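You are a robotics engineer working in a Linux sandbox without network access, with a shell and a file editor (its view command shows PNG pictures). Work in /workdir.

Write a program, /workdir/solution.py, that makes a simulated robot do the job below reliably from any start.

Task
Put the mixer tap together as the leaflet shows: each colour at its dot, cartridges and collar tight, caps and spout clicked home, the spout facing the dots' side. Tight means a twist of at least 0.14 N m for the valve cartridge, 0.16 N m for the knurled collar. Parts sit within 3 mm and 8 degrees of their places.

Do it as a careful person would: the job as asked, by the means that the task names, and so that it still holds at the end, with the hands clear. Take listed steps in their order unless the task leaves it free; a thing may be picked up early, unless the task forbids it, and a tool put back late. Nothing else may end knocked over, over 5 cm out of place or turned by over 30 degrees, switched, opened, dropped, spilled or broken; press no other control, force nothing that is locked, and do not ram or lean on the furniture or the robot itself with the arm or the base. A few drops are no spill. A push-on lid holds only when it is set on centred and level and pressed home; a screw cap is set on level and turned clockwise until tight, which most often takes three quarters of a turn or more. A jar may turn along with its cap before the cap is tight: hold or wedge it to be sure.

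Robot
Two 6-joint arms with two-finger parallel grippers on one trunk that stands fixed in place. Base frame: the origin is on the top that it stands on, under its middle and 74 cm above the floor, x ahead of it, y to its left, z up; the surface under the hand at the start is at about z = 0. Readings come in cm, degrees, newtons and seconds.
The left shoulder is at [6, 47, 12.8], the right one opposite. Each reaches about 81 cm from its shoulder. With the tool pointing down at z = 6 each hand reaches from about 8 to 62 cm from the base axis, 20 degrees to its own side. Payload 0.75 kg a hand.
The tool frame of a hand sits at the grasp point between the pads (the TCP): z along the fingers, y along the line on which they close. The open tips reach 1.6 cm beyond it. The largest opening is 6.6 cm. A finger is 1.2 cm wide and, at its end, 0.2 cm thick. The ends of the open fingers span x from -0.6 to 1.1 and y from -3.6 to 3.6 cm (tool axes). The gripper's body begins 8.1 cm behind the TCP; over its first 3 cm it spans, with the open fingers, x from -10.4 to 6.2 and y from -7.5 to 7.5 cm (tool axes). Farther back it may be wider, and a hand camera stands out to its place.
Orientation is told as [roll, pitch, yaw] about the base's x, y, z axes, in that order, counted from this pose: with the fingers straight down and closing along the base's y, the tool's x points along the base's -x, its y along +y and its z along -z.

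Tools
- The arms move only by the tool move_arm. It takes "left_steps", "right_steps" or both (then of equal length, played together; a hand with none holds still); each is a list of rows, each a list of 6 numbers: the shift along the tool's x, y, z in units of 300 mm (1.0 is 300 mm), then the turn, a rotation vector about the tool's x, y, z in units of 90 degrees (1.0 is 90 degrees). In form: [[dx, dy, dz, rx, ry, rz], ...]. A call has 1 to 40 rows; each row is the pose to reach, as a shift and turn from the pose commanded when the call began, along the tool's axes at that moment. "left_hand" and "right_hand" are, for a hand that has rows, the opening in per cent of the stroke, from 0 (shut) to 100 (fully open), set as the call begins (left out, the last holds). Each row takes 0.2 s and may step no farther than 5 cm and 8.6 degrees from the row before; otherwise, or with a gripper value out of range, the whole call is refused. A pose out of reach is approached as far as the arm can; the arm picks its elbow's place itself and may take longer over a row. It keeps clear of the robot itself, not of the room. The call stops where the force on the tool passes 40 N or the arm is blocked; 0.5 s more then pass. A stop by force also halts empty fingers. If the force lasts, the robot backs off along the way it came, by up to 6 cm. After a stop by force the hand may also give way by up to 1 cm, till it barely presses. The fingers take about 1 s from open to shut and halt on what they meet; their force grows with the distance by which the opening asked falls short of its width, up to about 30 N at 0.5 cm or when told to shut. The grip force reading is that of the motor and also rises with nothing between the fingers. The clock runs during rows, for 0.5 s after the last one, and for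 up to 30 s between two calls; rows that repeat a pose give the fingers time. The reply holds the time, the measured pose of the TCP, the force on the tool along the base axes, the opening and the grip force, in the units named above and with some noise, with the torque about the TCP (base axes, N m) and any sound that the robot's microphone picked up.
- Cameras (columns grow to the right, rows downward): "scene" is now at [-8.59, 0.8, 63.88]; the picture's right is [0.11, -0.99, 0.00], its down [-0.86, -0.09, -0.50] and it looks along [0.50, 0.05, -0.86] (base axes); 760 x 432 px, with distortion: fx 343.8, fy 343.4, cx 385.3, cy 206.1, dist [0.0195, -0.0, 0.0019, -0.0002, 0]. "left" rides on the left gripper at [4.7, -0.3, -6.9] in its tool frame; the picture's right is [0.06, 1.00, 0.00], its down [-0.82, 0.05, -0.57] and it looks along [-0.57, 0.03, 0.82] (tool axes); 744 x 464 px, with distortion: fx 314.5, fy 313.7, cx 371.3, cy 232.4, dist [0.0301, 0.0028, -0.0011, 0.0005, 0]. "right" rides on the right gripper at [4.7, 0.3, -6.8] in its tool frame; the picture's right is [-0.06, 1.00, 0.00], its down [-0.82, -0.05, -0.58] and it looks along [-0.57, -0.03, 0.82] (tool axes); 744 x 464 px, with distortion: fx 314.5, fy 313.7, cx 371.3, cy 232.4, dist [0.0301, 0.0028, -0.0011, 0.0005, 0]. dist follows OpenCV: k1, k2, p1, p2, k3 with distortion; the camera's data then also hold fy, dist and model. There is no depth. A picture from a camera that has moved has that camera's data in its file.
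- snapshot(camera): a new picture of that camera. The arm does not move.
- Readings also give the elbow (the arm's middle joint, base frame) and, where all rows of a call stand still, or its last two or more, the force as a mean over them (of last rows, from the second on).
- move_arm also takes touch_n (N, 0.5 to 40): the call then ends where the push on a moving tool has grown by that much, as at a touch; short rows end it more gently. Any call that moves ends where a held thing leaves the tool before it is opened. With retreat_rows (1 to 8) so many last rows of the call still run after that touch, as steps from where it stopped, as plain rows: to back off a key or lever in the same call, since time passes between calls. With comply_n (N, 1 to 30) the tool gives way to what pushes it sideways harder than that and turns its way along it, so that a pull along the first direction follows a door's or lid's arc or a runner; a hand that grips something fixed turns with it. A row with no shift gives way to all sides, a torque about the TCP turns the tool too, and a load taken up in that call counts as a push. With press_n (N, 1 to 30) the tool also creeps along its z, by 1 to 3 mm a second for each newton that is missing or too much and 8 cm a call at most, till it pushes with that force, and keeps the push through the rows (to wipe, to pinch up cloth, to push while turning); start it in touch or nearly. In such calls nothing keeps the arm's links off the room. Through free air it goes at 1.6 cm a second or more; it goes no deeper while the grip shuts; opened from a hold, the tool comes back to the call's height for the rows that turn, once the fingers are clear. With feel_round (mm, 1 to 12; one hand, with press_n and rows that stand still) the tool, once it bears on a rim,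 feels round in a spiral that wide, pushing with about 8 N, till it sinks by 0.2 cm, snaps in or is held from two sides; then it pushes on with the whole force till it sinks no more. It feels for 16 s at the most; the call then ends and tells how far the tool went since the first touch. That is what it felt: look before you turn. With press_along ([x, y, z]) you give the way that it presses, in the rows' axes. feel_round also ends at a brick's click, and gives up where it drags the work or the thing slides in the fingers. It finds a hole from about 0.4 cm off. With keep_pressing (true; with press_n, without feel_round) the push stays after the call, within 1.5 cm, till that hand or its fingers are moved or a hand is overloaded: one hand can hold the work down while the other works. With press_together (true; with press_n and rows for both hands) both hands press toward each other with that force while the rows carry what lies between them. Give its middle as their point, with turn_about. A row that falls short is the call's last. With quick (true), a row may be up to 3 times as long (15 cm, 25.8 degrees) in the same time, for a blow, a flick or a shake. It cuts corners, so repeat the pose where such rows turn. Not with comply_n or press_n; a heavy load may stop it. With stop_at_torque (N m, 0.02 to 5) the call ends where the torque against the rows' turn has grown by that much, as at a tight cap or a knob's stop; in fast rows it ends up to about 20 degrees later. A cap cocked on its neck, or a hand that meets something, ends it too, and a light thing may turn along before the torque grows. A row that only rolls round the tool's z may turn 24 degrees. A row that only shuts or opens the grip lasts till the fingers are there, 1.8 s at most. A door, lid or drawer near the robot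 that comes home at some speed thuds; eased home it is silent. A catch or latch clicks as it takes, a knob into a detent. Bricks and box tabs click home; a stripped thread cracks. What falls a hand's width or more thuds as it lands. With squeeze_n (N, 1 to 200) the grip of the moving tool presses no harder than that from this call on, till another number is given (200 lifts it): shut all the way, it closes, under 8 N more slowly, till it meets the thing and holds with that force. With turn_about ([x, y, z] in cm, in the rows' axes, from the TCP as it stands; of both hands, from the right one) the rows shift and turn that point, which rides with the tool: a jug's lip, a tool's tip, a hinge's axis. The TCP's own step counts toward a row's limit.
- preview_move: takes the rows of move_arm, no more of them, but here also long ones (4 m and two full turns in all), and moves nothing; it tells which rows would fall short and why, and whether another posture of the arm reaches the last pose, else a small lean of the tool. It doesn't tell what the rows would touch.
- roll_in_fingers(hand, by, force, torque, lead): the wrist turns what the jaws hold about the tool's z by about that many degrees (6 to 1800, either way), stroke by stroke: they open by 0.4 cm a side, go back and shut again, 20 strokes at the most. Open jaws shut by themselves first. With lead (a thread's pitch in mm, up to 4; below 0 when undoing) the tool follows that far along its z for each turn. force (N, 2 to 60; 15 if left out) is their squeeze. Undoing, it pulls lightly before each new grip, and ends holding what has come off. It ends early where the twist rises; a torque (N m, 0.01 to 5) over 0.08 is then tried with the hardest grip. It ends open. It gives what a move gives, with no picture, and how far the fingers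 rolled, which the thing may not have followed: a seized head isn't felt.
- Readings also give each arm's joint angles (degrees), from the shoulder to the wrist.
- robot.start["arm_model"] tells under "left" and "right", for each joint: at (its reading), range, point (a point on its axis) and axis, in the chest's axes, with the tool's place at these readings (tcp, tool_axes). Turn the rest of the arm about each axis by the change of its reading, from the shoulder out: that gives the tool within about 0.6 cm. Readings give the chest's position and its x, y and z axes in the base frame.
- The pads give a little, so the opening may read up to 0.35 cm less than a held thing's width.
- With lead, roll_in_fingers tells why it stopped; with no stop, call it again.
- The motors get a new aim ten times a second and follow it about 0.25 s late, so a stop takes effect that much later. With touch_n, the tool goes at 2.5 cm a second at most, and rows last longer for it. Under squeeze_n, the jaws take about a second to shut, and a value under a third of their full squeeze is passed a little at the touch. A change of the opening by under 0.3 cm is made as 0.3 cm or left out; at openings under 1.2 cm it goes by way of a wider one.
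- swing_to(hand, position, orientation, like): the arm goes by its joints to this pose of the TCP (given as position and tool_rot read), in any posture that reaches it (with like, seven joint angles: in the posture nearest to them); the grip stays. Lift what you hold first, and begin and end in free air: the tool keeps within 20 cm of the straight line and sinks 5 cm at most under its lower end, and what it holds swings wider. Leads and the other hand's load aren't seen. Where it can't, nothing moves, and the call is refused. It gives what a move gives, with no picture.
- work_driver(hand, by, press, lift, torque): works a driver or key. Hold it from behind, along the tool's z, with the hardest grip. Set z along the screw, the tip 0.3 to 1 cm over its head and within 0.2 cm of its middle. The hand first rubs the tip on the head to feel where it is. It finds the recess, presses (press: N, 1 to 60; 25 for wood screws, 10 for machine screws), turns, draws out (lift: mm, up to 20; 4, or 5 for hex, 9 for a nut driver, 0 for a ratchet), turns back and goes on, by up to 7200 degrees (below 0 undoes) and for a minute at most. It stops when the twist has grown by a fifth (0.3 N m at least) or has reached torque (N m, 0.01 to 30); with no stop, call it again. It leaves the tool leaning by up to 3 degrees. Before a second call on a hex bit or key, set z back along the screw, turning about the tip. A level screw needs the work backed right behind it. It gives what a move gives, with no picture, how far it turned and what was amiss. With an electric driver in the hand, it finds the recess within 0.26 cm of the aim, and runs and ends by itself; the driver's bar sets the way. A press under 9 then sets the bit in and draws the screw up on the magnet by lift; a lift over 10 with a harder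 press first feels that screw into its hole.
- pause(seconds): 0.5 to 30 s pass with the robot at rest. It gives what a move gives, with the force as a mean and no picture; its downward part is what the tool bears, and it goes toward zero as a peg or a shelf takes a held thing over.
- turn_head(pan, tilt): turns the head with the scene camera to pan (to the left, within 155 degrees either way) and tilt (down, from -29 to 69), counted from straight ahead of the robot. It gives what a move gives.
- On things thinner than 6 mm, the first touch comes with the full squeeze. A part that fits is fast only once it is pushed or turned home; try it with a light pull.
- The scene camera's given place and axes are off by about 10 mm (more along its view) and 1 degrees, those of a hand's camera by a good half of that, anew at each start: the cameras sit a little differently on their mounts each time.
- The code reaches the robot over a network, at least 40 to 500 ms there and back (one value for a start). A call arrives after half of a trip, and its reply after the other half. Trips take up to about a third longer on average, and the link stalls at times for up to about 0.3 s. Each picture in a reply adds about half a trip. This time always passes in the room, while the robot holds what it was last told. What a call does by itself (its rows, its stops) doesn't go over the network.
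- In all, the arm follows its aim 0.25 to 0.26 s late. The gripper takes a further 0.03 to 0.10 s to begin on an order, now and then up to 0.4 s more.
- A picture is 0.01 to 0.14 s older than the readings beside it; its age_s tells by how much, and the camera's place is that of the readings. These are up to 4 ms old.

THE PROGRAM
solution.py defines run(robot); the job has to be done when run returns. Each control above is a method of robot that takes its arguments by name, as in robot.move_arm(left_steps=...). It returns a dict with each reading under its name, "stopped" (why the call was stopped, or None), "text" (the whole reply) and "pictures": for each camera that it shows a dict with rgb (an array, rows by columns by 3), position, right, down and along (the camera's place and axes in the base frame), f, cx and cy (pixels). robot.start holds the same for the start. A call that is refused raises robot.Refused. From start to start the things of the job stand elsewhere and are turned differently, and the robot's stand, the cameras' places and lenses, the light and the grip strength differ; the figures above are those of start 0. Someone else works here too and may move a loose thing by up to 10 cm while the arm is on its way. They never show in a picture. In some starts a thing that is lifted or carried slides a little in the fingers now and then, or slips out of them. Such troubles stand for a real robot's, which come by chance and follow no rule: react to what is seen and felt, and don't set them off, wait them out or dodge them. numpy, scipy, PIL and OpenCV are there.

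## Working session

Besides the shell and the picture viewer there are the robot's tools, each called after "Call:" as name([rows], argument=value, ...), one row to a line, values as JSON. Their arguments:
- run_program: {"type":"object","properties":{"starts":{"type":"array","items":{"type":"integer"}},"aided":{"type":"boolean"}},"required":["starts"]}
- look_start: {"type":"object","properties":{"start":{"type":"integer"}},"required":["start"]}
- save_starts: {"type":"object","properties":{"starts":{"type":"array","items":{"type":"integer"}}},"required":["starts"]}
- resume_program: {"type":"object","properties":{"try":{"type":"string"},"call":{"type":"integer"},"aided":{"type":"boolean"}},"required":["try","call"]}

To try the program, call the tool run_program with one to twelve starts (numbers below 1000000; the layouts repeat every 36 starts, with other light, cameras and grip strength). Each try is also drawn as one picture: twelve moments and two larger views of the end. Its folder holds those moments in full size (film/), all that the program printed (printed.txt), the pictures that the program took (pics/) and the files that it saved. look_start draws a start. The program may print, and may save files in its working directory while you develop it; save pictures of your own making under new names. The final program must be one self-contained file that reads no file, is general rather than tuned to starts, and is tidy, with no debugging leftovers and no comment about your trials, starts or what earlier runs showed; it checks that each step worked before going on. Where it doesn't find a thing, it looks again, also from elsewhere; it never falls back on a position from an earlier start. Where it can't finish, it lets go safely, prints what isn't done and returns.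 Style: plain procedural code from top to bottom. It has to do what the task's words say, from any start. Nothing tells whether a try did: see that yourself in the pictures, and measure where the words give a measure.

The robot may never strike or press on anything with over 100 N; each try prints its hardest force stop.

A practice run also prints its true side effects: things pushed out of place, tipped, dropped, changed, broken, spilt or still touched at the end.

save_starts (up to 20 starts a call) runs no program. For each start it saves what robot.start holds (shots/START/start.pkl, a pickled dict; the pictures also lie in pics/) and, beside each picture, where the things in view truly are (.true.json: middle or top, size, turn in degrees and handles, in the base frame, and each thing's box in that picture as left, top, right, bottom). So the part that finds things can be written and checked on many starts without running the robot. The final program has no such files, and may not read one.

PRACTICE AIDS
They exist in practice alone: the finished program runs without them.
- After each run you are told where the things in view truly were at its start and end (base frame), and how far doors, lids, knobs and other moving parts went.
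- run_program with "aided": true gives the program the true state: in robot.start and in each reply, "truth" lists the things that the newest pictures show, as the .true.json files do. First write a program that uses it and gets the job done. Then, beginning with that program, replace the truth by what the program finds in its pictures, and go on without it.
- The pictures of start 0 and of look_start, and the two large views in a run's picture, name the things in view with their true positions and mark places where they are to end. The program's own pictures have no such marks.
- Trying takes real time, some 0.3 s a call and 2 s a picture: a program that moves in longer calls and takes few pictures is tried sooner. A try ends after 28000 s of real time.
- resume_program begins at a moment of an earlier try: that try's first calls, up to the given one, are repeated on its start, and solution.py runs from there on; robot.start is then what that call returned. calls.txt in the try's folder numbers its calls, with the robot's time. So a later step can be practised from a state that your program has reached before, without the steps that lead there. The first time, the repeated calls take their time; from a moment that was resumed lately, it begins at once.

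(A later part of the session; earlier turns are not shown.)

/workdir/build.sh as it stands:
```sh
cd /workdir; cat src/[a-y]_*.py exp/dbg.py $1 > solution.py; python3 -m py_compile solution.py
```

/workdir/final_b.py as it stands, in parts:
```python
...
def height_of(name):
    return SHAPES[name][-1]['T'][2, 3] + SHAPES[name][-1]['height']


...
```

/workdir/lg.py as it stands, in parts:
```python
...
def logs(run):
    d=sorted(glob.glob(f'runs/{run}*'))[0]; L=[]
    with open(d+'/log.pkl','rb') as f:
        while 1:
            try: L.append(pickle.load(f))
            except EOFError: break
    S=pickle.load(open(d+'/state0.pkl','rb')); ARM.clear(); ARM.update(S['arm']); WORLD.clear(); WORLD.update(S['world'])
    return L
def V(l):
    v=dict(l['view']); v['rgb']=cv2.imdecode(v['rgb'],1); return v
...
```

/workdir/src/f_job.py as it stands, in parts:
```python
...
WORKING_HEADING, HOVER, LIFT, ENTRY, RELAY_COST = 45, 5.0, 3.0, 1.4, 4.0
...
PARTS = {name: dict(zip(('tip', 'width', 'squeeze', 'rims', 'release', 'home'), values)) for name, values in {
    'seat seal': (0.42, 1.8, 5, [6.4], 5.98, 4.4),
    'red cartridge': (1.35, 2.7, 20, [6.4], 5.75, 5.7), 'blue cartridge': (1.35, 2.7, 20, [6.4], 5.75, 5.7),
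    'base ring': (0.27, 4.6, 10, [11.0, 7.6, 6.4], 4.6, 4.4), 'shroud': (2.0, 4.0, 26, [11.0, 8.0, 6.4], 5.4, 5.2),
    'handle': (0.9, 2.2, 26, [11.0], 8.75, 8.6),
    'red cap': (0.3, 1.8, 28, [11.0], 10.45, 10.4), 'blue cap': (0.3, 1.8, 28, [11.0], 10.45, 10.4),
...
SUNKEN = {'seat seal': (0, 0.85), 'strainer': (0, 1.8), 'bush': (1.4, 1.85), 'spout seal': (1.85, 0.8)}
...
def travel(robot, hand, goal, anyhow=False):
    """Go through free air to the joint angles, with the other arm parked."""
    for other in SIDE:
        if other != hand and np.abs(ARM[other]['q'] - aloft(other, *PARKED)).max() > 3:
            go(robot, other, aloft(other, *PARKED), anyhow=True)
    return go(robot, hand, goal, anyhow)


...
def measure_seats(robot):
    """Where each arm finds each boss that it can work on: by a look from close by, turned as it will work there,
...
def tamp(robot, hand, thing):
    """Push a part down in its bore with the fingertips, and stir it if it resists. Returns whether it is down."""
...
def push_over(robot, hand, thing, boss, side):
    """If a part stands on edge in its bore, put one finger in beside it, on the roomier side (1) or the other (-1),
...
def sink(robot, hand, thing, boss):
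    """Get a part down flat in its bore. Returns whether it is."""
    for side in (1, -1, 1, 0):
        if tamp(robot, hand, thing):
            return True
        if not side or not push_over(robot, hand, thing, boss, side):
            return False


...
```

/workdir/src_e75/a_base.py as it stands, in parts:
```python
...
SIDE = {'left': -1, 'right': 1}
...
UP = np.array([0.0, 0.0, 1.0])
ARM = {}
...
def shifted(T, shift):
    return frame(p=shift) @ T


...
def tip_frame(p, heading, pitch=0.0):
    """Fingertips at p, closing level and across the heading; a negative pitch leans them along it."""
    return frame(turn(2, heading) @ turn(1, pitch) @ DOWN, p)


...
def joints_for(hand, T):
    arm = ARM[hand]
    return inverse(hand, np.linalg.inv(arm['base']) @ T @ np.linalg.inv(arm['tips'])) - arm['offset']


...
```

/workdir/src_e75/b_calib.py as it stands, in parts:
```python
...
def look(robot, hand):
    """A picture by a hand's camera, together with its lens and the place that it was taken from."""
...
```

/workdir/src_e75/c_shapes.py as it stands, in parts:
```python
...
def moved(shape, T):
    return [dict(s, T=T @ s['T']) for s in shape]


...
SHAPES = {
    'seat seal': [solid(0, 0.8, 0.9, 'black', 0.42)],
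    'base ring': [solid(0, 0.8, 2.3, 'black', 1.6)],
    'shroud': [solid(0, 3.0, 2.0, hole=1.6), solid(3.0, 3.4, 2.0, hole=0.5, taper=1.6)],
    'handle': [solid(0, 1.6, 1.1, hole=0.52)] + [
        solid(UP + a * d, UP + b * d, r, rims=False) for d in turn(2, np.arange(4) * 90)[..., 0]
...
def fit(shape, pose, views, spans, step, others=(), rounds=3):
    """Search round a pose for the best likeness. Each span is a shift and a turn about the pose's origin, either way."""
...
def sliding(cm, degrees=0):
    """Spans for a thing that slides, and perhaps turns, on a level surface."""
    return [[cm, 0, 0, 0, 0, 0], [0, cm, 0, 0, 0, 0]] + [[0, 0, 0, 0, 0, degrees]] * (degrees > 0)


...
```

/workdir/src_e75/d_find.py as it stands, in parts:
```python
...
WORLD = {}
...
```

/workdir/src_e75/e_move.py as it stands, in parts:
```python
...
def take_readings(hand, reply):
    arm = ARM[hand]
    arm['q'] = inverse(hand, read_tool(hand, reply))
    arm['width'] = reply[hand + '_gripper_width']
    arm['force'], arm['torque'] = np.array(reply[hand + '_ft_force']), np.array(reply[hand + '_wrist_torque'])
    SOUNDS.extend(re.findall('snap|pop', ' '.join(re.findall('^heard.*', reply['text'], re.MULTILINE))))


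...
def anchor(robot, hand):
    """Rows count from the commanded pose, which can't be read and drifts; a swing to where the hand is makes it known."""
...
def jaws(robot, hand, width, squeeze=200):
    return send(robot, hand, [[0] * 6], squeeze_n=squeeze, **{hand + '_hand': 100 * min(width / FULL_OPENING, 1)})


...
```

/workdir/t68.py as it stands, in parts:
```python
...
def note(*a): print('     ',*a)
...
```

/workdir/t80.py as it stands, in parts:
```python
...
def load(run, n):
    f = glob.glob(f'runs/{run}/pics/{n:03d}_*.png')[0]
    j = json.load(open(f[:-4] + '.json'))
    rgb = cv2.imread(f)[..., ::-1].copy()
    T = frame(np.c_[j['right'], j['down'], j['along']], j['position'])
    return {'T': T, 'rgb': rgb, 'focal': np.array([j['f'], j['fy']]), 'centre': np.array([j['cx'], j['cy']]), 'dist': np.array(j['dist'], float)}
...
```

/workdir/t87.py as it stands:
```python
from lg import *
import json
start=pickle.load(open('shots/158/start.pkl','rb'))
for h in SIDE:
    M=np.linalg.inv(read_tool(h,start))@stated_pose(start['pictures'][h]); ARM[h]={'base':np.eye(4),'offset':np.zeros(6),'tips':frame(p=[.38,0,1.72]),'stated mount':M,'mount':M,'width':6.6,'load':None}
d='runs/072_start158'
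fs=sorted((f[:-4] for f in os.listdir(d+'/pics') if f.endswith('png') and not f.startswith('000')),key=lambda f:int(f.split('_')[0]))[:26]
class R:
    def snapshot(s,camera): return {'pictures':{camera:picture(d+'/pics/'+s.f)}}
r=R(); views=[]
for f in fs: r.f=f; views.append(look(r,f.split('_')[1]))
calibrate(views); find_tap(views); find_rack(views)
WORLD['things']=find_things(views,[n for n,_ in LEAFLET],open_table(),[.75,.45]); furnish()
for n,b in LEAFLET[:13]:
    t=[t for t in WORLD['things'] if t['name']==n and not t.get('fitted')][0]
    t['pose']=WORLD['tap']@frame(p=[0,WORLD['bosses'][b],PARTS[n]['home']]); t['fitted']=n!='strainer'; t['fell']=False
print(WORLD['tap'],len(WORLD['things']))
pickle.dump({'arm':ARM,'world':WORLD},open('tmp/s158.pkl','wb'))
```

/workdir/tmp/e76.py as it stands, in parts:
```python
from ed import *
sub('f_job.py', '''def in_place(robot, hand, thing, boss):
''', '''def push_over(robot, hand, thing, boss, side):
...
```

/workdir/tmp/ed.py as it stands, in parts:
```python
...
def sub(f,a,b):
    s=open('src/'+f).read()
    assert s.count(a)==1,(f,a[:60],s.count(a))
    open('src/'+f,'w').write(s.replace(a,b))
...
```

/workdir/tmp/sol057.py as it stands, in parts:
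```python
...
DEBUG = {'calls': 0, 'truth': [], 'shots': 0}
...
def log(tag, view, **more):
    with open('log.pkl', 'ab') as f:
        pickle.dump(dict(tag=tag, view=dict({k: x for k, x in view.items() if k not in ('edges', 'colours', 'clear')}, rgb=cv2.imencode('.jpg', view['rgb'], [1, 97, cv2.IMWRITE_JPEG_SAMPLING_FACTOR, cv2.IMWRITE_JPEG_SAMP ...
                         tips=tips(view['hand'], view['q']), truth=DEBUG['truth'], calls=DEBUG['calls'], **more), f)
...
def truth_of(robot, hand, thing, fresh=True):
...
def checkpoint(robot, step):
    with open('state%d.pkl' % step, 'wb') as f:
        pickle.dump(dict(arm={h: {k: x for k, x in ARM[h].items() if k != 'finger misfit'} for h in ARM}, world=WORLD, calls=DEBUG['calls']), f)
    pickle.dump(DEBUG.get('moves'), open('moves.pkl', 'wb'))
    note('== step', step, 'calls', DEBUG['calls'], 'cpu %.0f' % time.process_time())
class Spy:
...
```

```bash
cd /workdir && sed -i "s/pickle.dump({'arm':ARM,/pickle.dump({'arm':{h:{k:x for k,x in ARM[h].items() if k!='finger misfit'} for h in ARM},/" t87.py && timeout 200 python3 t87.py; grep -n " 475.8 s" runs/066_start171/calls.txt; grep -n " 2319.1 s" runs/066_start173/calls.txt; cat > exp/edge.py <<'EOF'

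def spy(robot, hand, tag, thing=None):
    log(tag, look(robot, hand), name=thing['name'], pose=thing['pose']); note('   spy', tag, truth_of(robot, hand, thing, False))
def run(robot):
    DEBUG['aided'] = 'truth' in robot.start
    now = robot.start['time_s']
    f, name, boss, hand = (('runs/066_start171/state1.pkl', 'seat seal', 'blue', 'right') if now < 1000 else
                           ('tmp/s158.pkl', 'strainer', 'middle', 'left') if now < 2000 else ('runs/066_start173/state14.pkl', 'spout seal', 'middle', 'left'))
    S = pickle.load(open('/workdir/' + f, 'rb')); ARM.update(S['arm']); WORLD.update(S['world'])
    robot = Spy(robot); note('resumed', f, now)
    for h in SIDE:
        take_readings(h, robot.start); ARM[h]['command'] = ARM[h]['q']; anchor(robot, h)
    thing = [t for t in WORLD['things'] if t['name'] == name and not t.get('fitted')][0]
    if name == 'strainer':
        every, sides = WORLD['bosses'], dict(SIDE)
        WORLD['bosses'] = {'middle': 0}; SIDE.pop('right'); measure_seats(robot); SIDE.update(sides); WORLD['bosses'] = every
    checkpoint(robot, 0)
    thing['pose'] = shifted(WORLD['seats'][hand, boss], PARTS[name]['home'] * UP)
    jaws(robot, hand, 3.5)
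    travel(robot, hand, joints_for(hand, tip_frame(thing['pose'][:3, 3] + (SUNKEN[name][1] + 4.2) * UP, SIDE[hand] * WORKING_HEADING)))
    spy(robot, hand, 'start', thing)
    note('RESULT', push_over(robot, hand, thing, boss, 1), sink(robot, hand, thing, boss))
    spy(robot, hand, 'end', thing)
EOF
sh build.sh exp/edge.py
```

```text
[[ 1.   -0.    0.   24.98]
 [ 0.    1.    0.   -2.18]
 [ 0.    0.    1.    0.  ]
 [ 0.    0.    0.    1.  ]] 17
264:264 475.8 s snapshot
1188:1188 2319.1 s snapshot
```

Call:
resume_program(try="066_start171", call=264, aided=true)

```text
start 171: the program ran to its end; ended at 535 s after 36 calls; force stops 0; side effects: none; picture: runs/075_start171/film.png
truly, at the start (base frame, cm): seat seal middle [38.7, 0.5, 0.4], turned -16.0 degrees; base ring middle [39.1, 41.1, 0.4], turned -158.0 degrees; valve shroud middle [54.4, 35.3, 1.7], turned 93.0 degrees; cross handle middle [51.1, 23.0, 0.8], turned 88.0 degrees; seat seal middle [45.4, -35.7, 0.4], turned -26.0 degrees; base ring middle [20.7, -27.6, 0.4], turned 32.0 degrees; valve shroud middle [14.1, 3.5, 1.7], turned 29.0 degrees; cross handle middle [3.5, -21.2, 0.8], turned -153.0 degrees; flow strainer middle [5.3, -11.9, 0.4], turned 175.0 degrees; spout bush middle [37.0, -6.3, 0.7], turned 179.0 degrees; spout seal middle [13.9, 22.2, 0.4], turned 151.0 degrees; valve cartridge middle [31.4, 16.7, 2.9], turned -62.0 degrees; index cap middle [14.4, -20.6, 0.6], turned 86.0 degrees; valve cartridge middle [32.1, 32.2, 2.9], turned -89.0 degrees; index cap middle [7.0, 7.1, 0.6], turned -146.0 degrees; knurled collar middle [23.0, 25.4, 0.9], turned -35.0 degrees
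truly, at the end (base frame, cm): seat seal middle [29.5, 5.5, 4.8], turned -3.0 degrees; base ring middle [39.1, 41.1, 0.4], turned -158.0 degrees; valve shroud middle [54.4, 35.3, 1.7], turned 93.0 degrees; cross handle middle [51.1, 23.0, 0.8], turned 88.0 degrees; seat seal middle [29.4, -9.5, 4.8], turned 89.0 degrees; base ring middle [20.7, -27.6, 0.4], turned 32.0 degrees; valve shroud middle [14.1, 3.5, 1.7], turned 29.0 degrees; cross handle middle [3.5, -21.2, 0.8], turned -153.0 degrees; flow strainer middle [5.3, -11.9, 0.4], turned 175.0 degrees; spout bush middle [37.0, -6.3, 0.7], turned 179.0 degrees; spout seal middle [13.9, 22.2, 0.4], turned 151.0 degrees; valve cartridge middle [31.4, 16.7, 2.9], turned -62.0 degrees; index cap middle [14.4, -20.6, 0.6], turned 86.0 degrees; valve cartridge middle [32.1, 32.2, 2.9], turned -89.0 degrees; index cap middle [7.0, 7.1, 0.6], turned -146.0 degrees; knurled collar middle [23.0, 25.4, 0.9], turned -35.0 degrees
```

```bash
cd /workdir; grep -v route runs/075_start171/notes.txt | cut -c1-200; python3 lg.py 075_start171 "True" 12
```

```text
resumed runs/066_start171/state1.pkl 475.8
== step 0 calls 2 cpu 1
   spy start [29.4, -9.5, 5.4] tilt 64 yaw 107.0
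  on edge 0.32 [-0.15 -0.2   5.04] [0.79 0.62 0.  ] [0.17 0.19 0.31 0.32 0.21 0.2  0.24 0.21 0.1  0.08 0.16 0.15]
   spy beside [29.4, -9.5, 5.4] tilt 64 yaw 107.0
  beside [0.02 0.04 0.04] [-0.79 -0.62 -0.  ] [-0.8 -0.1 -2.2]
   spy in [29.4, -9.5, 5.4] tilt 64 yaw 108.0
  pushed [-0.17 -0.31  0.54] [-0.79 -0.62 -0.  ] [3.7 6.  2.3] [ 0.01 -0.1   0.  ]
   spy pushed [29.4, -9.6, 5.5] tilt 46 yaw 99.0
  tamp [-0.12  0.01  0.43] [-0.4 -2.6  5.9] 0.0 0.51 0.45 0.43
  tamp [0.03 0.   0.04] [ 0.6  0.3 -1.1] 0.0 0.04
RESULT True True
   spy end [29.4, -9.5, 4.8] tilt 0 yaw 89.0
```

View /workdir/tmp/m.png

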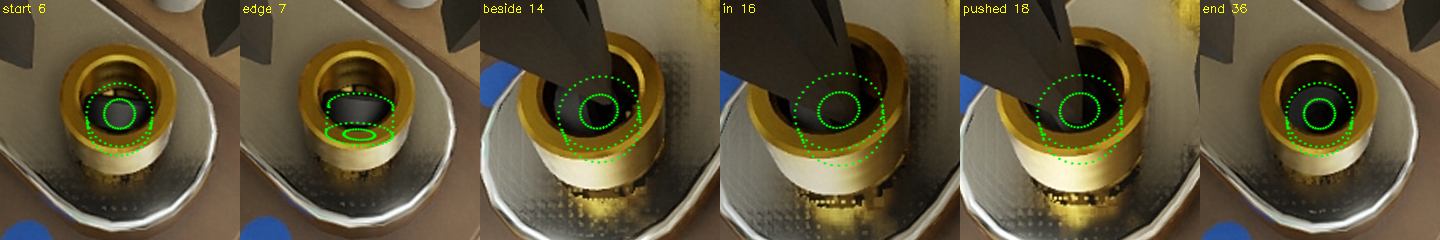

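Call:
resume_program(try="072_start158", call=1001, aided=true)

```text
start 158: the program ran to its end; ended at 1908 s after 43 calls; force stops 0; side effects: none; picture: runs/076_start158/film.png
truly, at the start (base frame, cm): seat seal middle [18.7, 19.5, 0.4], turned 24.0 degrees; base ring middle [-1.1, 22.7, 0.4], turned 176.0 degrees; valve shroud middle [33.8, -6.6, 1.7], turned 60.0 degrees; cross handle middle [11.8, 10.0, 0.8], turned -68.0 degrees; seat seal middle [36.0, -0.2, 0.4], turned -54.0 degrees; base ring middle [21.4, -29.9, 0.4], turned 150.0 degrees; valve shroud middle [13.0, -28.8, 1.7], turned 35.0 degrees; cross handle middle [21.8, -19.2, 0.8], turned -173.0 degrees; flow strainer middle [17.4, 42.4, 0.4], turned 79.0 degrees; spout bush middle [6.7, -4.7, 0.7], turned -101.0 degrees; spout seal middle [28.6, 20.8, 0.4], turned 166.0 degrees; valve cartridge middle [39.3, 15.8, 1.4], turned -20.0 degrees; index cap middle [14.6, -35.3, 0.6], turned 59.0 degrees; valve cartridge middle [24.1, 26.6, 1.4], turned 12.0 degrees; index cap middle [4.3, 12.0, 0.6], turned -78.0 degrees; knurled collar middle [43.8, 28.2, 0.9], turned 69.0 degrees
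truly, at the end (base frame, cm): base ring middle [24.5, 5.5, 4.8], turned 90.0 degrees; valve shroud middle [24.4, 5.5, 6.9], turned 52.0 degrees; cross handle middle [24.5, 5.5, 9.4], turned 2.0 degrees; base ring middle [24.6, -9.4, 4.8], turned 150.0 degrees; valve shroud middle [24.5, -9.6, 6.9], turned 3.0 degrees; cross handle middle [24.5, -9.5, 9.4], turned 180.0 degrees; flow strainer middle [24.5, -2.0, 4.8], turned -70.0 degrees; spout bush middle [6.7, -4.7, 0.7], turned -101.0 degrees; spout seal middle [28.6, 20.8, 0.4], turned 166.0 degrees; index cap middle [24.5, 5.5, 10.9], turned -60.0 degrees; index cap middle [24.5, -9.5, 10.9], turned -31.0 degrees; tap spout middle [35.0, -28.4, 7.7], turned 0.0 degrees; mixer tap leaflet middle [53.4, -2.0, 13.3], turned -90.0 degrees
```

```bash
cd /workdir; d=$(ls -d runs/07[6-9]_start158 | tail -1); cat $d/printed.txt | tail; grep -v route $d/notes.txt | cut -c1-200; python3 lg.py ${d#runs/} "t!='seat'" 18
```

```text
resumed tmp/s158.pkl 1843.2
seat left middle [0.07 0.04 0.  ] 0.48
  felt 0.03 0.3 [ 2.  -7.8  6.2]
== step 0 calls 10 cpu 2
   spy start [24.6, -2.2, 5.6] tilt 90 yaw -144.0
  on edge 0.33 [ 0.09 -0.24  5.68] [-0.53  0.85  0.  ] [ 0.05  0.01  0.01 -0.12  0.03  0.07  0.15  0.29  0.33  0.33  0.23  0.1 ]
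   spy beside [24.6, -2.2, 5.6] tilt 90 yaw -144.0
  beside [0.   0.11 0.04] [ 0.53 -0.85 -0.  ] [ 0.   2.6 -2.6]
   spy in [24.6, -2.2, 5.6] tilt 90 yaw -144.0
  pushed [ 0.93 -1.37  0.09] [ 0.53 -0.85 -0.  ] [ 1.2 -1.2 -0.2] [-0.05 -0.05  0.  ]
   spy pushed [24.5, -2.0, 4.8] tilt 180 yaw -70.0
  tamp [-0.02 -0.01  0.08] [ 2.  -6.1  0.8] 0.0 -0.39 -0.3 0.08
RESULT True True
   spy end [24.5, -2.0, 4.8] tilt 180 yaw -70.0
```

```bash
cd /workdir && cat > t88.py <<'EOF'
from lg import *
for run,boss,top in (('075_start171','blue',6.2),('076_start158','middle',6.9)):
    l=[l for l in logs(run) if l['tag']=='edge'][0]; v=V(l); seat=WORLD['seats'][v['hand'],boss]
    print(run,[round(fit(SHAPES[l['name']],shifted(seat,(t-0.8)*UP),[v],sliding(0.2,8)+[[0,0,.3,0,0,0]],0.1,moved(SHAPES[boss+' boss'],seat))[1],2) for t in (top-.2,top,top+.2)])
EOF
timeout 40 python3 t88.py
```

```text
075_start171 [np.float64(0.29), np.float64(0.27), np.float64(0.27)]
076_start158 [np.float64(0.53), np.float64(0.56), np.float64(0.6)]
```

View /workdir/tmp/m.png

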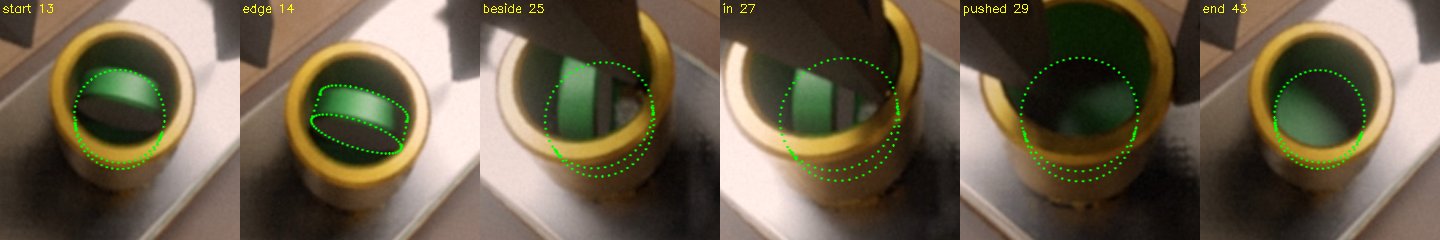

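```bash
cd /workdir && grep tamp runs/066_start171/notes.txt | head -5; cat > tmp/e77.py <<'EOF'
from ed import *
sub('f_job.py', '''    for side in (1, -1, 1, 0):
        if tamp(robot, hand, thing):
            return True
        if not side or not push_over(robot, hand, thing, boss, side):
            return False
''', '''    rim = WORLD['seats'][hand, boss][2, 3] + height_of(boss + ' boss')
    for side in (1, -1, 1, 0):
        if tamp(robot, hand, thing):
            return True
        inside = thing['pose'][2, 3] + height_of(thing['name']) < rim + 0.25
        if not (side and inside and push_over(robot, hand, thing, boss, side)):
            return False
''')
EOF
PYTHONPATH=tmp python3 tmp/e77.py; sh final.sh; diff final_b.py solution.py | grep '^[<>]' | cut -c1-150; cp solution.py final_c.py; python3 - <<'EOF'
exec(open('/workdir/solution.py').read())
print(height_of('middle boss'), height_of('red boss'), height_of('strainer'))
EOF
```

```text
  tamp [0.02 0.   0.12] [-1.   0.3 -0.2] 0.0 0.17 0.17 0.12
  tamp [0.13 0.23 0.84] [ 0.7  1.5 10.5] 0.0 0.84
  tamp [0.38 0.17 0.79] [0.7 0.9 8.2] 0.0 0.79
  tamp [0.35 0.33 0.75] [1.4 0.7 7.3] 0.0 0.75
355:# Mean and spread of log(red / green), log(green / blue) and log brightness, as compared with the table.
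 1789 12084 93605 solution.py
> def push_over(robot, hand, thing, boss, side):
>     """If a part stands on edge in its bore, put one finger in beside it, on the roomier side (1) or the other (-1),
>     and push it over. Returns whether it stood so."""
>     name, walls, seat = thing['name'], SHAPES[boss + ' boss'], WORLD['seats'][hand, boss]
>     home, view, spans = shifted(seat, PARTS[name]['home'] * UP), look(robot, hand), sliding(0.2, 8) + [[0, 0, 0.3, 0, 0, 0]]
>     fits = [fit(SHAPES[name], home @ rest, [view], spans, 0.1, moved(walls, seat)) for rest in on_its_side(name)]
>     pose, score = max(fits, key=lambda f: f[1])
>     middle = middle_of(name, pose) - seat[:3, 3]
>     if score < 0.2:
>         return False
>     way, height = side * np.sign(pose[:3, 2] @ middle) * pose[:3, 2], middle[2] + radius_of(name) - 0.45
>     depth = max(height_of(boss + ' boss') - height, 0)
>     room = np.sqrt(max(walls[0]['hole'] ** 2 - (0.6 + 0.28 * depth) ** 2, 0.3))  # for the tapered finger, either way
>     frames = tip_frame(seat[:3, 3] + (height + depth + 2.2) * UP, np.degrees(np.arctan2(way[1], way[0])) + np.array([-90, 90]))
>     hover = frames[strain(hand, frames).argmin()]
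>     jaws(robot, hand, 4.6)
>     if not np.isfinite(strain(hand, hover)) or not travel(robot, hand, joints_for(hand, hover)):
>         return False
>     seen = fit(walls, seat, [look(robot, hand)], sliding(0.6), 0.12)[0]
>     start = shifted(hover, (seen - seat)[:3, 3] - (room + 1.25) * way - (depth + 2.2) * UP)
>     jaws(robot, hand, 2.4)
>     settle(robot, hand, backed(start, max(depth, 0.45) + 0.3), 0.05)
>     if lower(robot, hand, start) < 0.3:
>         slide(robot, hand, shifted(start, (2 * room - 0.45 * depth) * way), 0.15)
>     slide(robot, hand, backed(tips(hand), depth + 2.2))
>     thing['pose'] = home
>     return travel(robot, hand, joints_for(hand, tip_frame(hover[:3, 3], heading_of(seat) + SIDE[hand] * WORKING_HEADING)))
> 
> 
> def sink(robot, hand, thing, boss):
>     """Get a part down flat in its bore. Returns whether it is."""
>     rim = WORLD['seats'][hand, boss][2, 3] + height_of(boss + ' boss')
>     for side in (1, -1, 1, 0):
>         if tamp(robot, hand, thing):
>             return True
>         inside = thing['pose'][2, 3] + height_of(thing['name']) < rim + 0.25
>         if not (side and inside and push_over(robot, hand, thing, boss, side)):
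>             return False
> 
> 
<     return (name not in SUNKEN or tamp(robot, hand, thing)) and in_place(robot, hand, thing, boss)
>     return (name not in SUNKEN or sink(robot, hand, thing, boss)) and in_place(robot, hand, thing, boss)
7.4 6.4 0.8
```

Call:
run_program(starts=[203,204,205,206,207,208,209,210,211])

```text
start 203: the program ran to its end; ended at 2550 s after 1304 calls; force stops 0; side effects: none; picture: runs/077_start203/film.png
truly, at the start (base frame, cm): seat seal middle [26.3, 26.1, 0.4], turned 137.0 degrees; base ring middle [18.9, 20.7, 0.4], turned 70.0 degrees; valve shroud middle [28.5, 35.5, 1.7], turned 152.0 degrees; cross handle middle [5.1, 15.9, 0.8], turned 85.0 degrees; seat seal middle [9.9, -13.4, 0.4], turned 66.0 degrees; base ring middle [34.1, -9.2, 0.4], turned -15.0 degrees; valve shroud middle [18.1, -24.6, 1.7], turned 55.0 degrees; cross handle middle [26.2, -43.4, 0.8], turned -83.0 degrees; flow strainer middle [22.7, 43.6, 0.4], turned 169.0 degrees; spout bush middle [13.4, -2.6, 0.7], turned -58.0 degrees; spout seal middle [41.8, 30.6, 0.4], turned -113.0 degrees; valve cartridge middle [35.3, 10.2, 1.4], turned 46.0 degrees; index cap middle [18.8, -14.2, 0.6], turned 11.0 degrees; valve cartridge middle [33.6, 44.2, 1.4], turned 84.0 degrees; index cap middle [15.6, 3.6, 0.6], turned -128.0 degrees; knurled collar middle [16.6, 34.1, 0.9], turned -122.0 degrees
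truly, at the end (base frame, cm): base ring middle [24.5, 10.4, 4.8], turned 119.0 degrees; valve shroud middle [24.5, 10.6, 6.9], turned 138.0 degrees; cross handle middle [24.5, 10.5, 9.4], turned 0.0 degrees; base ring middle [24.5, -4.4, 4.8], turned -13.0 degrees; valve shroud middle [24.5, -4.6, 6.9], turned 40.0 degrees; cross handle middle [24.5, -4.5, 9.4], turned -90.0 degrees; index cap middle [24.5, 10.5, 10.9], turned 27.0 degrees; index cap middle [24.5, -4.5, 11.0], turned -57.0 degrees; knurled collar middle [24.5, 3.0, 7.1], turned -179.0 degrees; tap spout middle [20.4, 3.1, 13.2], turned -92.0 degrees

start 204: the program ran to its end; ended at 2483 s after 1324 calls; force stops 0; side effects: none; picture: runs/077_start204/film.png
truly, at the start (base frame, cm): seat seal middle [45.7, 2.0, 0.4], turned 80.0 degrees; base ring middle [60.4, 32.8, 0.4], turned -89.0 degrees; valve shroud middle [46.2, 9.9, 1.7], turned 32.0 degrees; cross handle middle [28.5, 43.1, 0.8], turned -43.0 degrees; seat seal middle [44.5, -2.3, 0.4], turned 129.0 degrees; base ring middle [25.7, -20.4, 0.4], turned -53.0 degrees; valve shroud middle [25.6, -12.0, 1.7], turned 11.0 degrees; cross handle middle [46.3, -35.3, 0.8], turned 79.0 degrees; flow strainer middle [18.7, -12.1, 0.4], turned -48.0 degrees; spout bush middle [20.3, -29.3, 0.7], turned -59.0 degrees; spout seal middle [11.9, 3.9, 0.4], turned 103.0 degrees; valve cartridge middle [48.9, 21.6, 1.4], turned -178.0 degrees; index cap middle [44.5, -10.1, 0.6], turned 89.0 degrees; valve cartridge middle [54.9, 40.3, 1.4], turned 147.0 degrees; index cap middle [34.1, 34.3, 0.6], turned 25.0 degrees; knurled collar middle [38.3, 40.9, 0.9], turned 95.0 degrees
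truly, at the end (base frame, cm): base ring middle [34.5, 10.6, 4.8], turned 120.0 degrees; valve shroud middle [34.5, 10.4, 6.9], turned 32.0 degrees; cross handle middle [34.6, 10.5, 9.4], turned -90.0 degrees; base ring middle [34.5, -4.6, 4.8], turned -66.0 degrees; valve shroud middle [34.5, -4.6, 6.9], turned -1.0 degrees; cross handle middle [34.5, -4.5, 9.4], turned 180.0 degrees; index cap middle [34.5, 10.5, 10.9], turned -180.0 degrees; index cap middle [34.5, -4.5, 10.9], turned -80.0 degrees; knurled collar middle [34.5, 3.0, 7.1], turned 3.0 degrees; tap spout middle [30.4, 3.0, 13.2], turned -89.0 degrees

start 205: the program ran to its end; ended at 2469 s after 1326 calls; force stops 0; side effects: none; picture: runs/077_start205/film.png
truly, at the start (base frame, cm): seat seal middle [13.4, 22.4, 0.4], turned 83.0 degrees; base ring middle [9.1, 0.8, 0.4], turned 44.0 degrees; valve shroud middle [50.7, 26.1, 1.7], turned -12.0 degrees; cross handle middle [10.3, 11.6, 0.8], turned 1.0 degrees; seat seal middle [10.6, -12.4, 0.4], turned 108.0 degrees; base ring middle [22.8, -38.7, 0.4], turned -149.0 degrees; valve shroud middle [34.4, -25.3, 1.7], turned 12.0 degrees; cross handle middle [17.6, -6.3, 0.8], turned 103.0 degrees; flow strainer middle [31.0, 17.1, 0.4], turned -108.0 degrees; spout bush middle [10.3, -19.1, 0.7], turned 167.0 degrees; spout seal middle [2.9, 24.7, 0.4], turned -75.0 degrees; valve cartridge middle [50.5, 18.2, 1.4], turned -57.0 degrees; index cap middle [23.5, -29.0, 0.6], turned 71.0 degrees; valve cartridge middle [44.1, 30.1, 1.4], turned -120.0 degrees; index cap middle [22.6, 12.6, 0.6], turned 37.0 degrees; knurled collar middle [21.1, 32.6, 0.9], turned 66.0 degrees
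truly, at the end (base frame, cm): base ring middle [29.6, 5.5, 4.8], turned -30.0 degrees; valve shroud middle [29.6, 5.5, 6.9], turned -11.0 degrees; cross handle middle [29.5, 5.6, 9.4], turned -89.0 degrees; base ring middle [29.5, -9.4, 4.8], turned -149.0 degrees; valve shroud middle [29.5, -9.4, 6.9], turned -107.0 degrees; cross handle middle [29.5, -9.5, 9.4], turned 91.0 degrees; spout seal middle [29.5, -2.0, 7.0], turned -120.0 degrees; index cap middle [29.5, 5.5, 10.9], turned -50.0 degrees; index cap middle [29.5, -9.5, 10.9], turned 36.0 degrees; knurled collar middle [29.5, -2.0, 7.1], turned 56.0 degrees; tap spout middle [25.4, -2.1, 13.2], turned -88.0 degrees; mixer tap leaflet middle [55.2, -11.3, 13.3], turned -85.0 degrees

start 206: the program ran to its end; ended at 2455 s after 1158 calls; force stops 0; side effects: none; picture: runs/077_start206/film.png
truly, at the start (base frame, cm): seat seal middle [23.7, 50.9, 0.4], turned -31.0 degrees; base ring middle [23.5, 40.9, 0.4], turned 91.0 degrees; valve shroud middle [45.9, 35.5, 1.7], turned -97.0 degrees; cross handle middle [40.5, 11.6, 0.8], turned 122.0 degrees; seat seal middle [20.4, 7.4, 0.4], turned 101.0 degrees; base ring middle [20.7, -21.1, 0.4], turned -170.0 degrees; valve shroud middle [7.0, -31.1, 1.7], turned 68.0 degrees; cross handle middle [15.6, -6.1, 0.8], turned 140.0 degrees; flow strainer middle [42.5, 23.7, 0.4], turned 152.0 degrees; spout bush middle [29.0, -15.0, 0.7], turned -172.0 degrees; spout seal middle [51.1, 42.9, 0.4], turned 60.0 degrees; valve cartridge middle [35.9, 33.3, 1.4], turned -109.0 degrees; index cap middle [14.7, 1.1, 0.6], turned 102.0 degrees; valve cartridge middle [41.2, 43.8, 1.4], turned -42.0 degrees; index cap middle [29.6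, 29.3, 0.6], turned 124.0 degrees; knurled collar middle [30.3, 36.4, 0.9], turned 114.0 degrees
truly, at the end (base frame, cm): base ring middle [29.5, 15.4, 4.8], turned 61.0 degrees; valve shroud middle [29.5, 15.4, 6.9], turned -155.0 degrees; cross handle middle [29.5, 15.5, 9.4], turned 91.0 degrees; base ring middle [29.5, 0.4, 4.8], turned -179.0 degrees; valve shroud middle [29.5, 0.5, 6.9], turned 88.0 degrees; cross handle middle [29.5, 0.5, 9.4], turned 2.0 degrees; index cap middle [29.5, 15.5, 11.0], turned -168.0 degrees; index cap middle [29.5, 0.5, 10.9], turned 124.0 degrees; knurled collar middle [29.5, 8.0, 7.1], turned 46.0 degrees; tap spout middle [25.4, 8.0, 13.2], turned -90.0 degrees

start 207: the program ran to its end; ended at 2387 s after 1314 calls; force stops 0; side effects: none; picture: runs/077_start207/film.png
truly, at the start (base frame, cm): seat seal middle [38.7, 0.5, 0.4], turned -16.0 degrees; base ring middle [39.1, 41.1, 0.4], turned -158.0 degrees; valve shroud middle [54.4, 35.3, 1.7], turned 93.0 degrees; cross handle middle [51.1, 23.0, 0.8], turned 88.0 degrees; seat seal middle [45.3, -35.7, 0.4], turned -26.0 degrees; base ring middle [20.7, -27.6, 0.4], turned 32.0 degrees; valve shroud middle [14.1, 3.5, 1.7], turned 29.0 degrees; cross handle middle [3.5, -21.2, 0.8], turned -153.0 degrees; flow strainer middle [5.3, -11.9, 0.4], turned 175.0 degrees; spout bush middle [37.0, -6.3, 0.7], turned 179.0 degrees; spout seal middle [13.9, 22.2, 0.4], turned 151.0 degrees; valve cartridge middle [31.4, 16.7, 2.9], turned -62.0 degrees; index cap middle [14.4, -20.7, 0.6], turned 86.0 degrees; valve cartridge middle [32.1, 32.1, 2.9], turned -89.0 degrees; index cap middle [7.0, 7.1, 0.6], turned -146.0 degrees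; knurled collar middle [23.0, 25.4, 0.9], turned -35.0 degrees
truly, at the end (base frame, cm): base ring middle [29.5, 5.5, 4.8], turned 180.0 degrees; valve shroud middle [29.5, 5.5, 6.9], turned 138.0 degrees; cross handle middle [29.5, 5.5, 9.4], turned 0.0 degrees; base ring middle [29.5, -9.4, 4.8], turned 17.0 degrees; valve shroud middle [29.5, -9.5, 6.9], turned -61.0 degrees; cross handle middle [29.5, -9.5, 9.4], turned -91.0 degrees; spout seal middle [29.5, -2.0, 7.0], turned -150.0 degrees; index cap middle [29.5, 5.5, 10.9], turned -64.0 degrees; index cap middle [29.5, -9.5, 10.9], turned -162.0 degrees; knurled collar middle [29.5, -2.0, 7.1], turned -88.0 degrees; tap spout middle [25.4, -2.1, 13.2], turned -89.0 degrees

start 208: the program ran to its end; ended at 2444 s after 1293 calls; force stops 0; side effects: none; picture: runs/077_start208/film.png
truly, at the start (base frame, cm): seat seal middle [6.3, -5.9, 0.4], turned 73.0 degrees; base ring middle [23.9, 48.6, 0.4], turned -94.0 degrees; valve shroud middle [10.2, 0.4, 1.7], turned 64.0 degrees; cross handle middle [21.3, 37.5, 0.8], turned 24.0 degrees; seat seal middle [47.5, -20.3, 0.4], turned -175.0 degrees; base ring middle [27.6, -17.6, 0.4], turned -49.0 degrees; valve shroud middle [18.2, 5.9, 1.7], turned -32.0 degrees; cross handle middle [39.8, -6.7, 0.8], turned -126.0 degrees; flow strainer middle [15.5, 22.3, 0.4], turned 152.0 degrees; spout bush middle [29.0, -39.2, 0.7], turned 49.0 degrees; spout seal middle [31.2, 44.1, 0.4], turned 103.0 degrees; valve cartridge middle [39.5, 7.6, 1.4], turned -29.0 degrees; index cap middle [17.9, -2.4, 0.6], turned 52.0 degrees; valve cartridge middle [35.7, 31.5, 1.4], turned -108.0 degrees; index cap middle [0.2, 13.4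, 0.6], turned 56.0 degrees; knurled collar middle [29.4, 33.5, 0.9], turned 78.0 degrees
truly, at the end (base frame, cm): base ring middle [29.6, 15.5, 4.8], turned -109.0 degrees; valve shroud middle [29.5, 0.5, 6.9], turned 139.0 degrees; cross handle middle [29.5, 15.5, 9.4], turned 0.0 degrees; base ring middle [29.5, 0.5, 4.8], turned -61.0 degrees; valve shroud middle [29.6, 15.5, 6.9], turned -77.0 degrees; cross handle middle [29.5, 0.5, 9.4], turned -180.0 degrees; index cap middle [29.5, 15.5, 10.9], turned 145.0 degrees; index cap middle [29.5, 0.5, 10.9], turned 103.0 degrees; knurled collar middle [29.5, 8.0, 7.1], turned 4.0 degrees; tap spout middle [25.4, 8.0, 13.2], turned -90.0 degrees

start 209: the program ran to its end; ended at 2613 s after 1285 calls; force stops 0; side effects: none; picture: runs/077_start209/film.png
truly, at the start (base frame, cm): seat seal middle [17.4, 10.2, 0.4], turned -82.0 degrees; base ring middle [11.0, 29.9, 0.4], turned -163.0 degrees; valve shroud middle [47.1, -3.3, 1.7], turned -42.0 degrees; cross handle middle [28.6, 25.4, 0.8], turned -51.0 degrees; seat seal middle [23.3, -6.2, 0.4], turned 68.0 degrees; base ring middle [24.7, 1.2, 0.4], turned -108.0 degrees; valve shroud middle [52.3, -26.4, 1.7], turned 167.0 degrees; cross handle middle [30.3, -23.2, 0.8], turned -69.0 degrees; flow strainer middle [20.4, 24.3, 0.4], turned 136.0 degrees; spout bush middle [44.2, -10.5, 0.7], turned -149.0 degrees; spout seal middle [43.8, 9.4, 0.4], turned -173.0 degrees; valve cartridge middle [49.5, 19.4, 1.4], turned -19.0 degrees; index cap middle [26.9, -16.4, 0.6], turned -2.0 degrees; valve cartridge middle [48.4, 34.6, 1.4], turned -112.0 degrees; index cap middle [24.3, 14.6, 0.6], turned -174.0 degrees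; knurled collar middle [29.9, 34.5, 0.9], turned -151.0 degrees
truly, at the end (base frame, cm): base ring middle [34.5, 10.4, 4.8], turned -162.0 degrees; valve shroud middle [34.5, 10.4, 6.9], turned 19.0 degrees; cross handle middle [34.5, 10.5, 9.4], turned -90.0 degrees; base ring middle [34.5, -4.6, 4.8], turned -78.0 degrees; valve shroud middle [34.5, -4.5, 6.9], turned -88.0 degrees; cross handle middle [34.5, -4.5, 9.4], turned -90.0 degrees; index cap middle [34.5, 10.5, 11.0], turned 59.0 degrees; index cap middle [34.5, -4.5, 10.9], turned 174.0 degrees; knurled collar middle [34.5, 3.0, 7.1], turned 106.0 degrees; tap spout middle [30.4, 3.1, 13.2], turned -91.0 degrees

start 210: the program ran to its end; ended at 2546 s after 1262 calls; force stops 0; side effects: none; picture: runs/077_start210/film.png
truly, at the start (base frame, cm): seat seal middle [18.1, 26.0, 0.4], turned 0.0 degrees; base ring middle [22.8, 12.8, 0.4], turned -163.0 degrees; valve shroud middle [15.1, 9.3, 1.7], turned 76.0 degrees; cross handle middle [22.5, 49.5, 0.8], turned 69.0 degrees; seat seal middle [42.9, 16.0, 0.4], turned -97.0 degrees; base ring middle [15.7, -22.9, 0.4], turned 134.0 degrees; valve shroud middle [27.8, -31.6, 1.7], turned -66.0 degrees; cross handle middle [29.1, -16.5, 0.8], turned 102.0 degrees; flow strainer middle [31.9, 20.4, 0.4], turned 4.0 degrees; spout bush middle [21.5, -0.2, 0.7], turned 39.0 degrees; spout seal middle [47.7, -5.5, 0.4], turned 129.0 degrees; valve cartridge middle [55.2, 29.5, 1.4], turned 168.0 degrees; index cap middle [37.0, -17.9, 0.6], turned 117.0 degrees; valve cartridge middle [54.7, 37.0, 1.4], turned -150.0 degrees; index cap middle [21.7, 23.9, 0.6], turned 171.0 degrees; knurled collar middle [32.8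, 42.9, 0.9], turned -15.0 degrees
truly, at the end (base frame, cm): base ring middle [34.5, 10.6, 4.8], turned -150.0 degrees; valve shroud middle [34.4, 10.5, 6.9], turned 46.0 degrees; cross handle middle [34.5, 10.5, 9.4], turned 0.0 degrees; base ring middle [34.5, -4.4, 4.8], turned 120.0 degrees; valve shroud middle [34.5, -4.4, 6.9], turned -51.0 degrees; cross handle middle [34.5, -4.5, 9.4], turned -180.0 degrees; index cap middle [34.5, 10.5, 10.9], turned -169.0 degrees; index cap middle [34.5, -4.5, 10.9], turned 114.0 degrees; knurled collar middle [34.5, 3.0, 7.1], turned -119.0 degrees; tap spout middle [30.4, 3.1, 13.2], turned -92.0 degrees

start 211: the program ran to its end; ended at 2711 s after 1235 calls; force stops 0; side effects: none; picture: runs/077_start211/film.png
truly, at the start (base frame, cm): seat seal middle [44.4, 39.9, 0.4], turned 88.0 degrees; base ring middle [14.3, 13.4, 0.4], turned -162.0 degrees; valve shroud middle [22.0, 15.3, 1.7], turned 15.0 degrees; cross handle middle [37.2, 20.8, 0.8], turned -151.0 degrees; seat seal middle [24.2, -10.6, 0.4], turned 112.0 degrees; base ring middle [26.4, -31.8, 0.4], turned 148.0 degrees; valve shroud middle [14.7, 1.1, 1.7], turned -109.0 degrees; cross handle middle [28.4, -22.4, 0.8], turned -83.0 degrees; flow strainer middle [28.2, 29.1, 0.4], turned -43.0 degrees; spout bush middle [12.2, -14.8, 0.7], turned -109.0 degrees; spout seal middle [43.3, -7.0, 0.4], turned 6.0 degrees; valve cartridge middle [48.9, 28.7, 1.4], turned 76.0 degrees; index cap middle [34.9, -20.1, 0.6], turned -96.0 degrees; valve cartridge middle [53.9, 32.0, 1.4], turned -62.0 degrees; index cap middle [18.3, 23.2, 0.6], turned 48.0 degrees; knurled collar middle [36.2, 29.8, 0.9], turned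 118.0 degrees
truly, at the end (base frame, cm): base ring middle [34.5, 5.5, 4.8], turned -59.0 degrees; valve shroud middle [34.5, 5.5, 6.9], turned 30.0 degrees; cross handle middle [34.5, 5.5, 9.4], turned -180.0 degrees; base ring middle [34.5, -9.4, 4.8], turned 163.0 degrees; valve shroud middle [34.5, -9.5, 6.9], turned -62.0 degrees; cross handle middle [34.4, -9.5, 9.4], turned -90.0 degrees; spout seal middle [34.5, -2.0, 7.0], turned -5.0 degrees; index cap middle [34.5, 5.5, 10.9], turned -31.0 degrees; index cap middle [34.5, -9.5, 10.9], turned 30.0 degrees; knurled collar middle [34.5, -2.0, 7.1], turned 31.0 degrees; tap spout middle [30.4, -2.1, 13.2], turned -89.0 degrees; mixer tap leaflet middle [58.8, -11.5, 13.3], turned -93.0 degrees
```

```bash
cd /workdir; cat runs/077_start*/printed.txt | wc -c; cmp solution.py final_c.py && echo same; grep -nE "DEBUG|open\(|pickle|truth|/workdir" solution.py; python3 - <<'EOF'
import cv2,glob,numpy as np
ims=[]
for d in sorted(glob.glob('runs/073_start202')+glob.glob('runs/077_start*')):
    f=sorted(glob.glob(d+'/film/*.png'))[-1]; im=cv2.imread(f); h,w=im.shape[:2]
    im=cv2.resize(im[:int(h*.72),int(w*.18):int(w*.78)],(400,272),interpolation=cv2.INTER_CUBIC); cv2.putText(im,d[-3:],(4,18),0,.6,(0,255,255),2); ims.append(im)
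cv2.imwrite('tmp/m.png',np.vstack([np.hstack(ims[:5]),np.hstack(ims[5:])]))
EOF
```

```text
0
same
```

View /workdir/tmp/m.png

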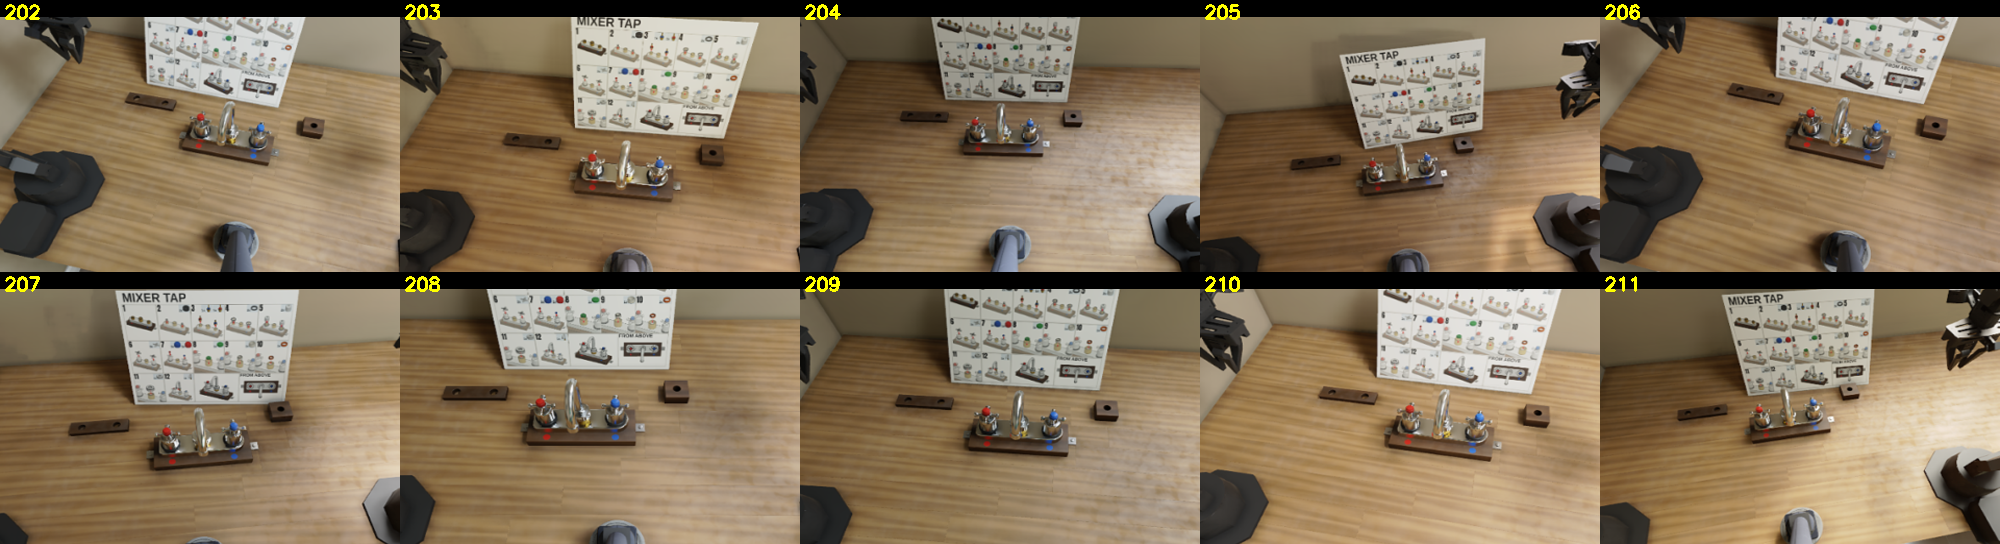

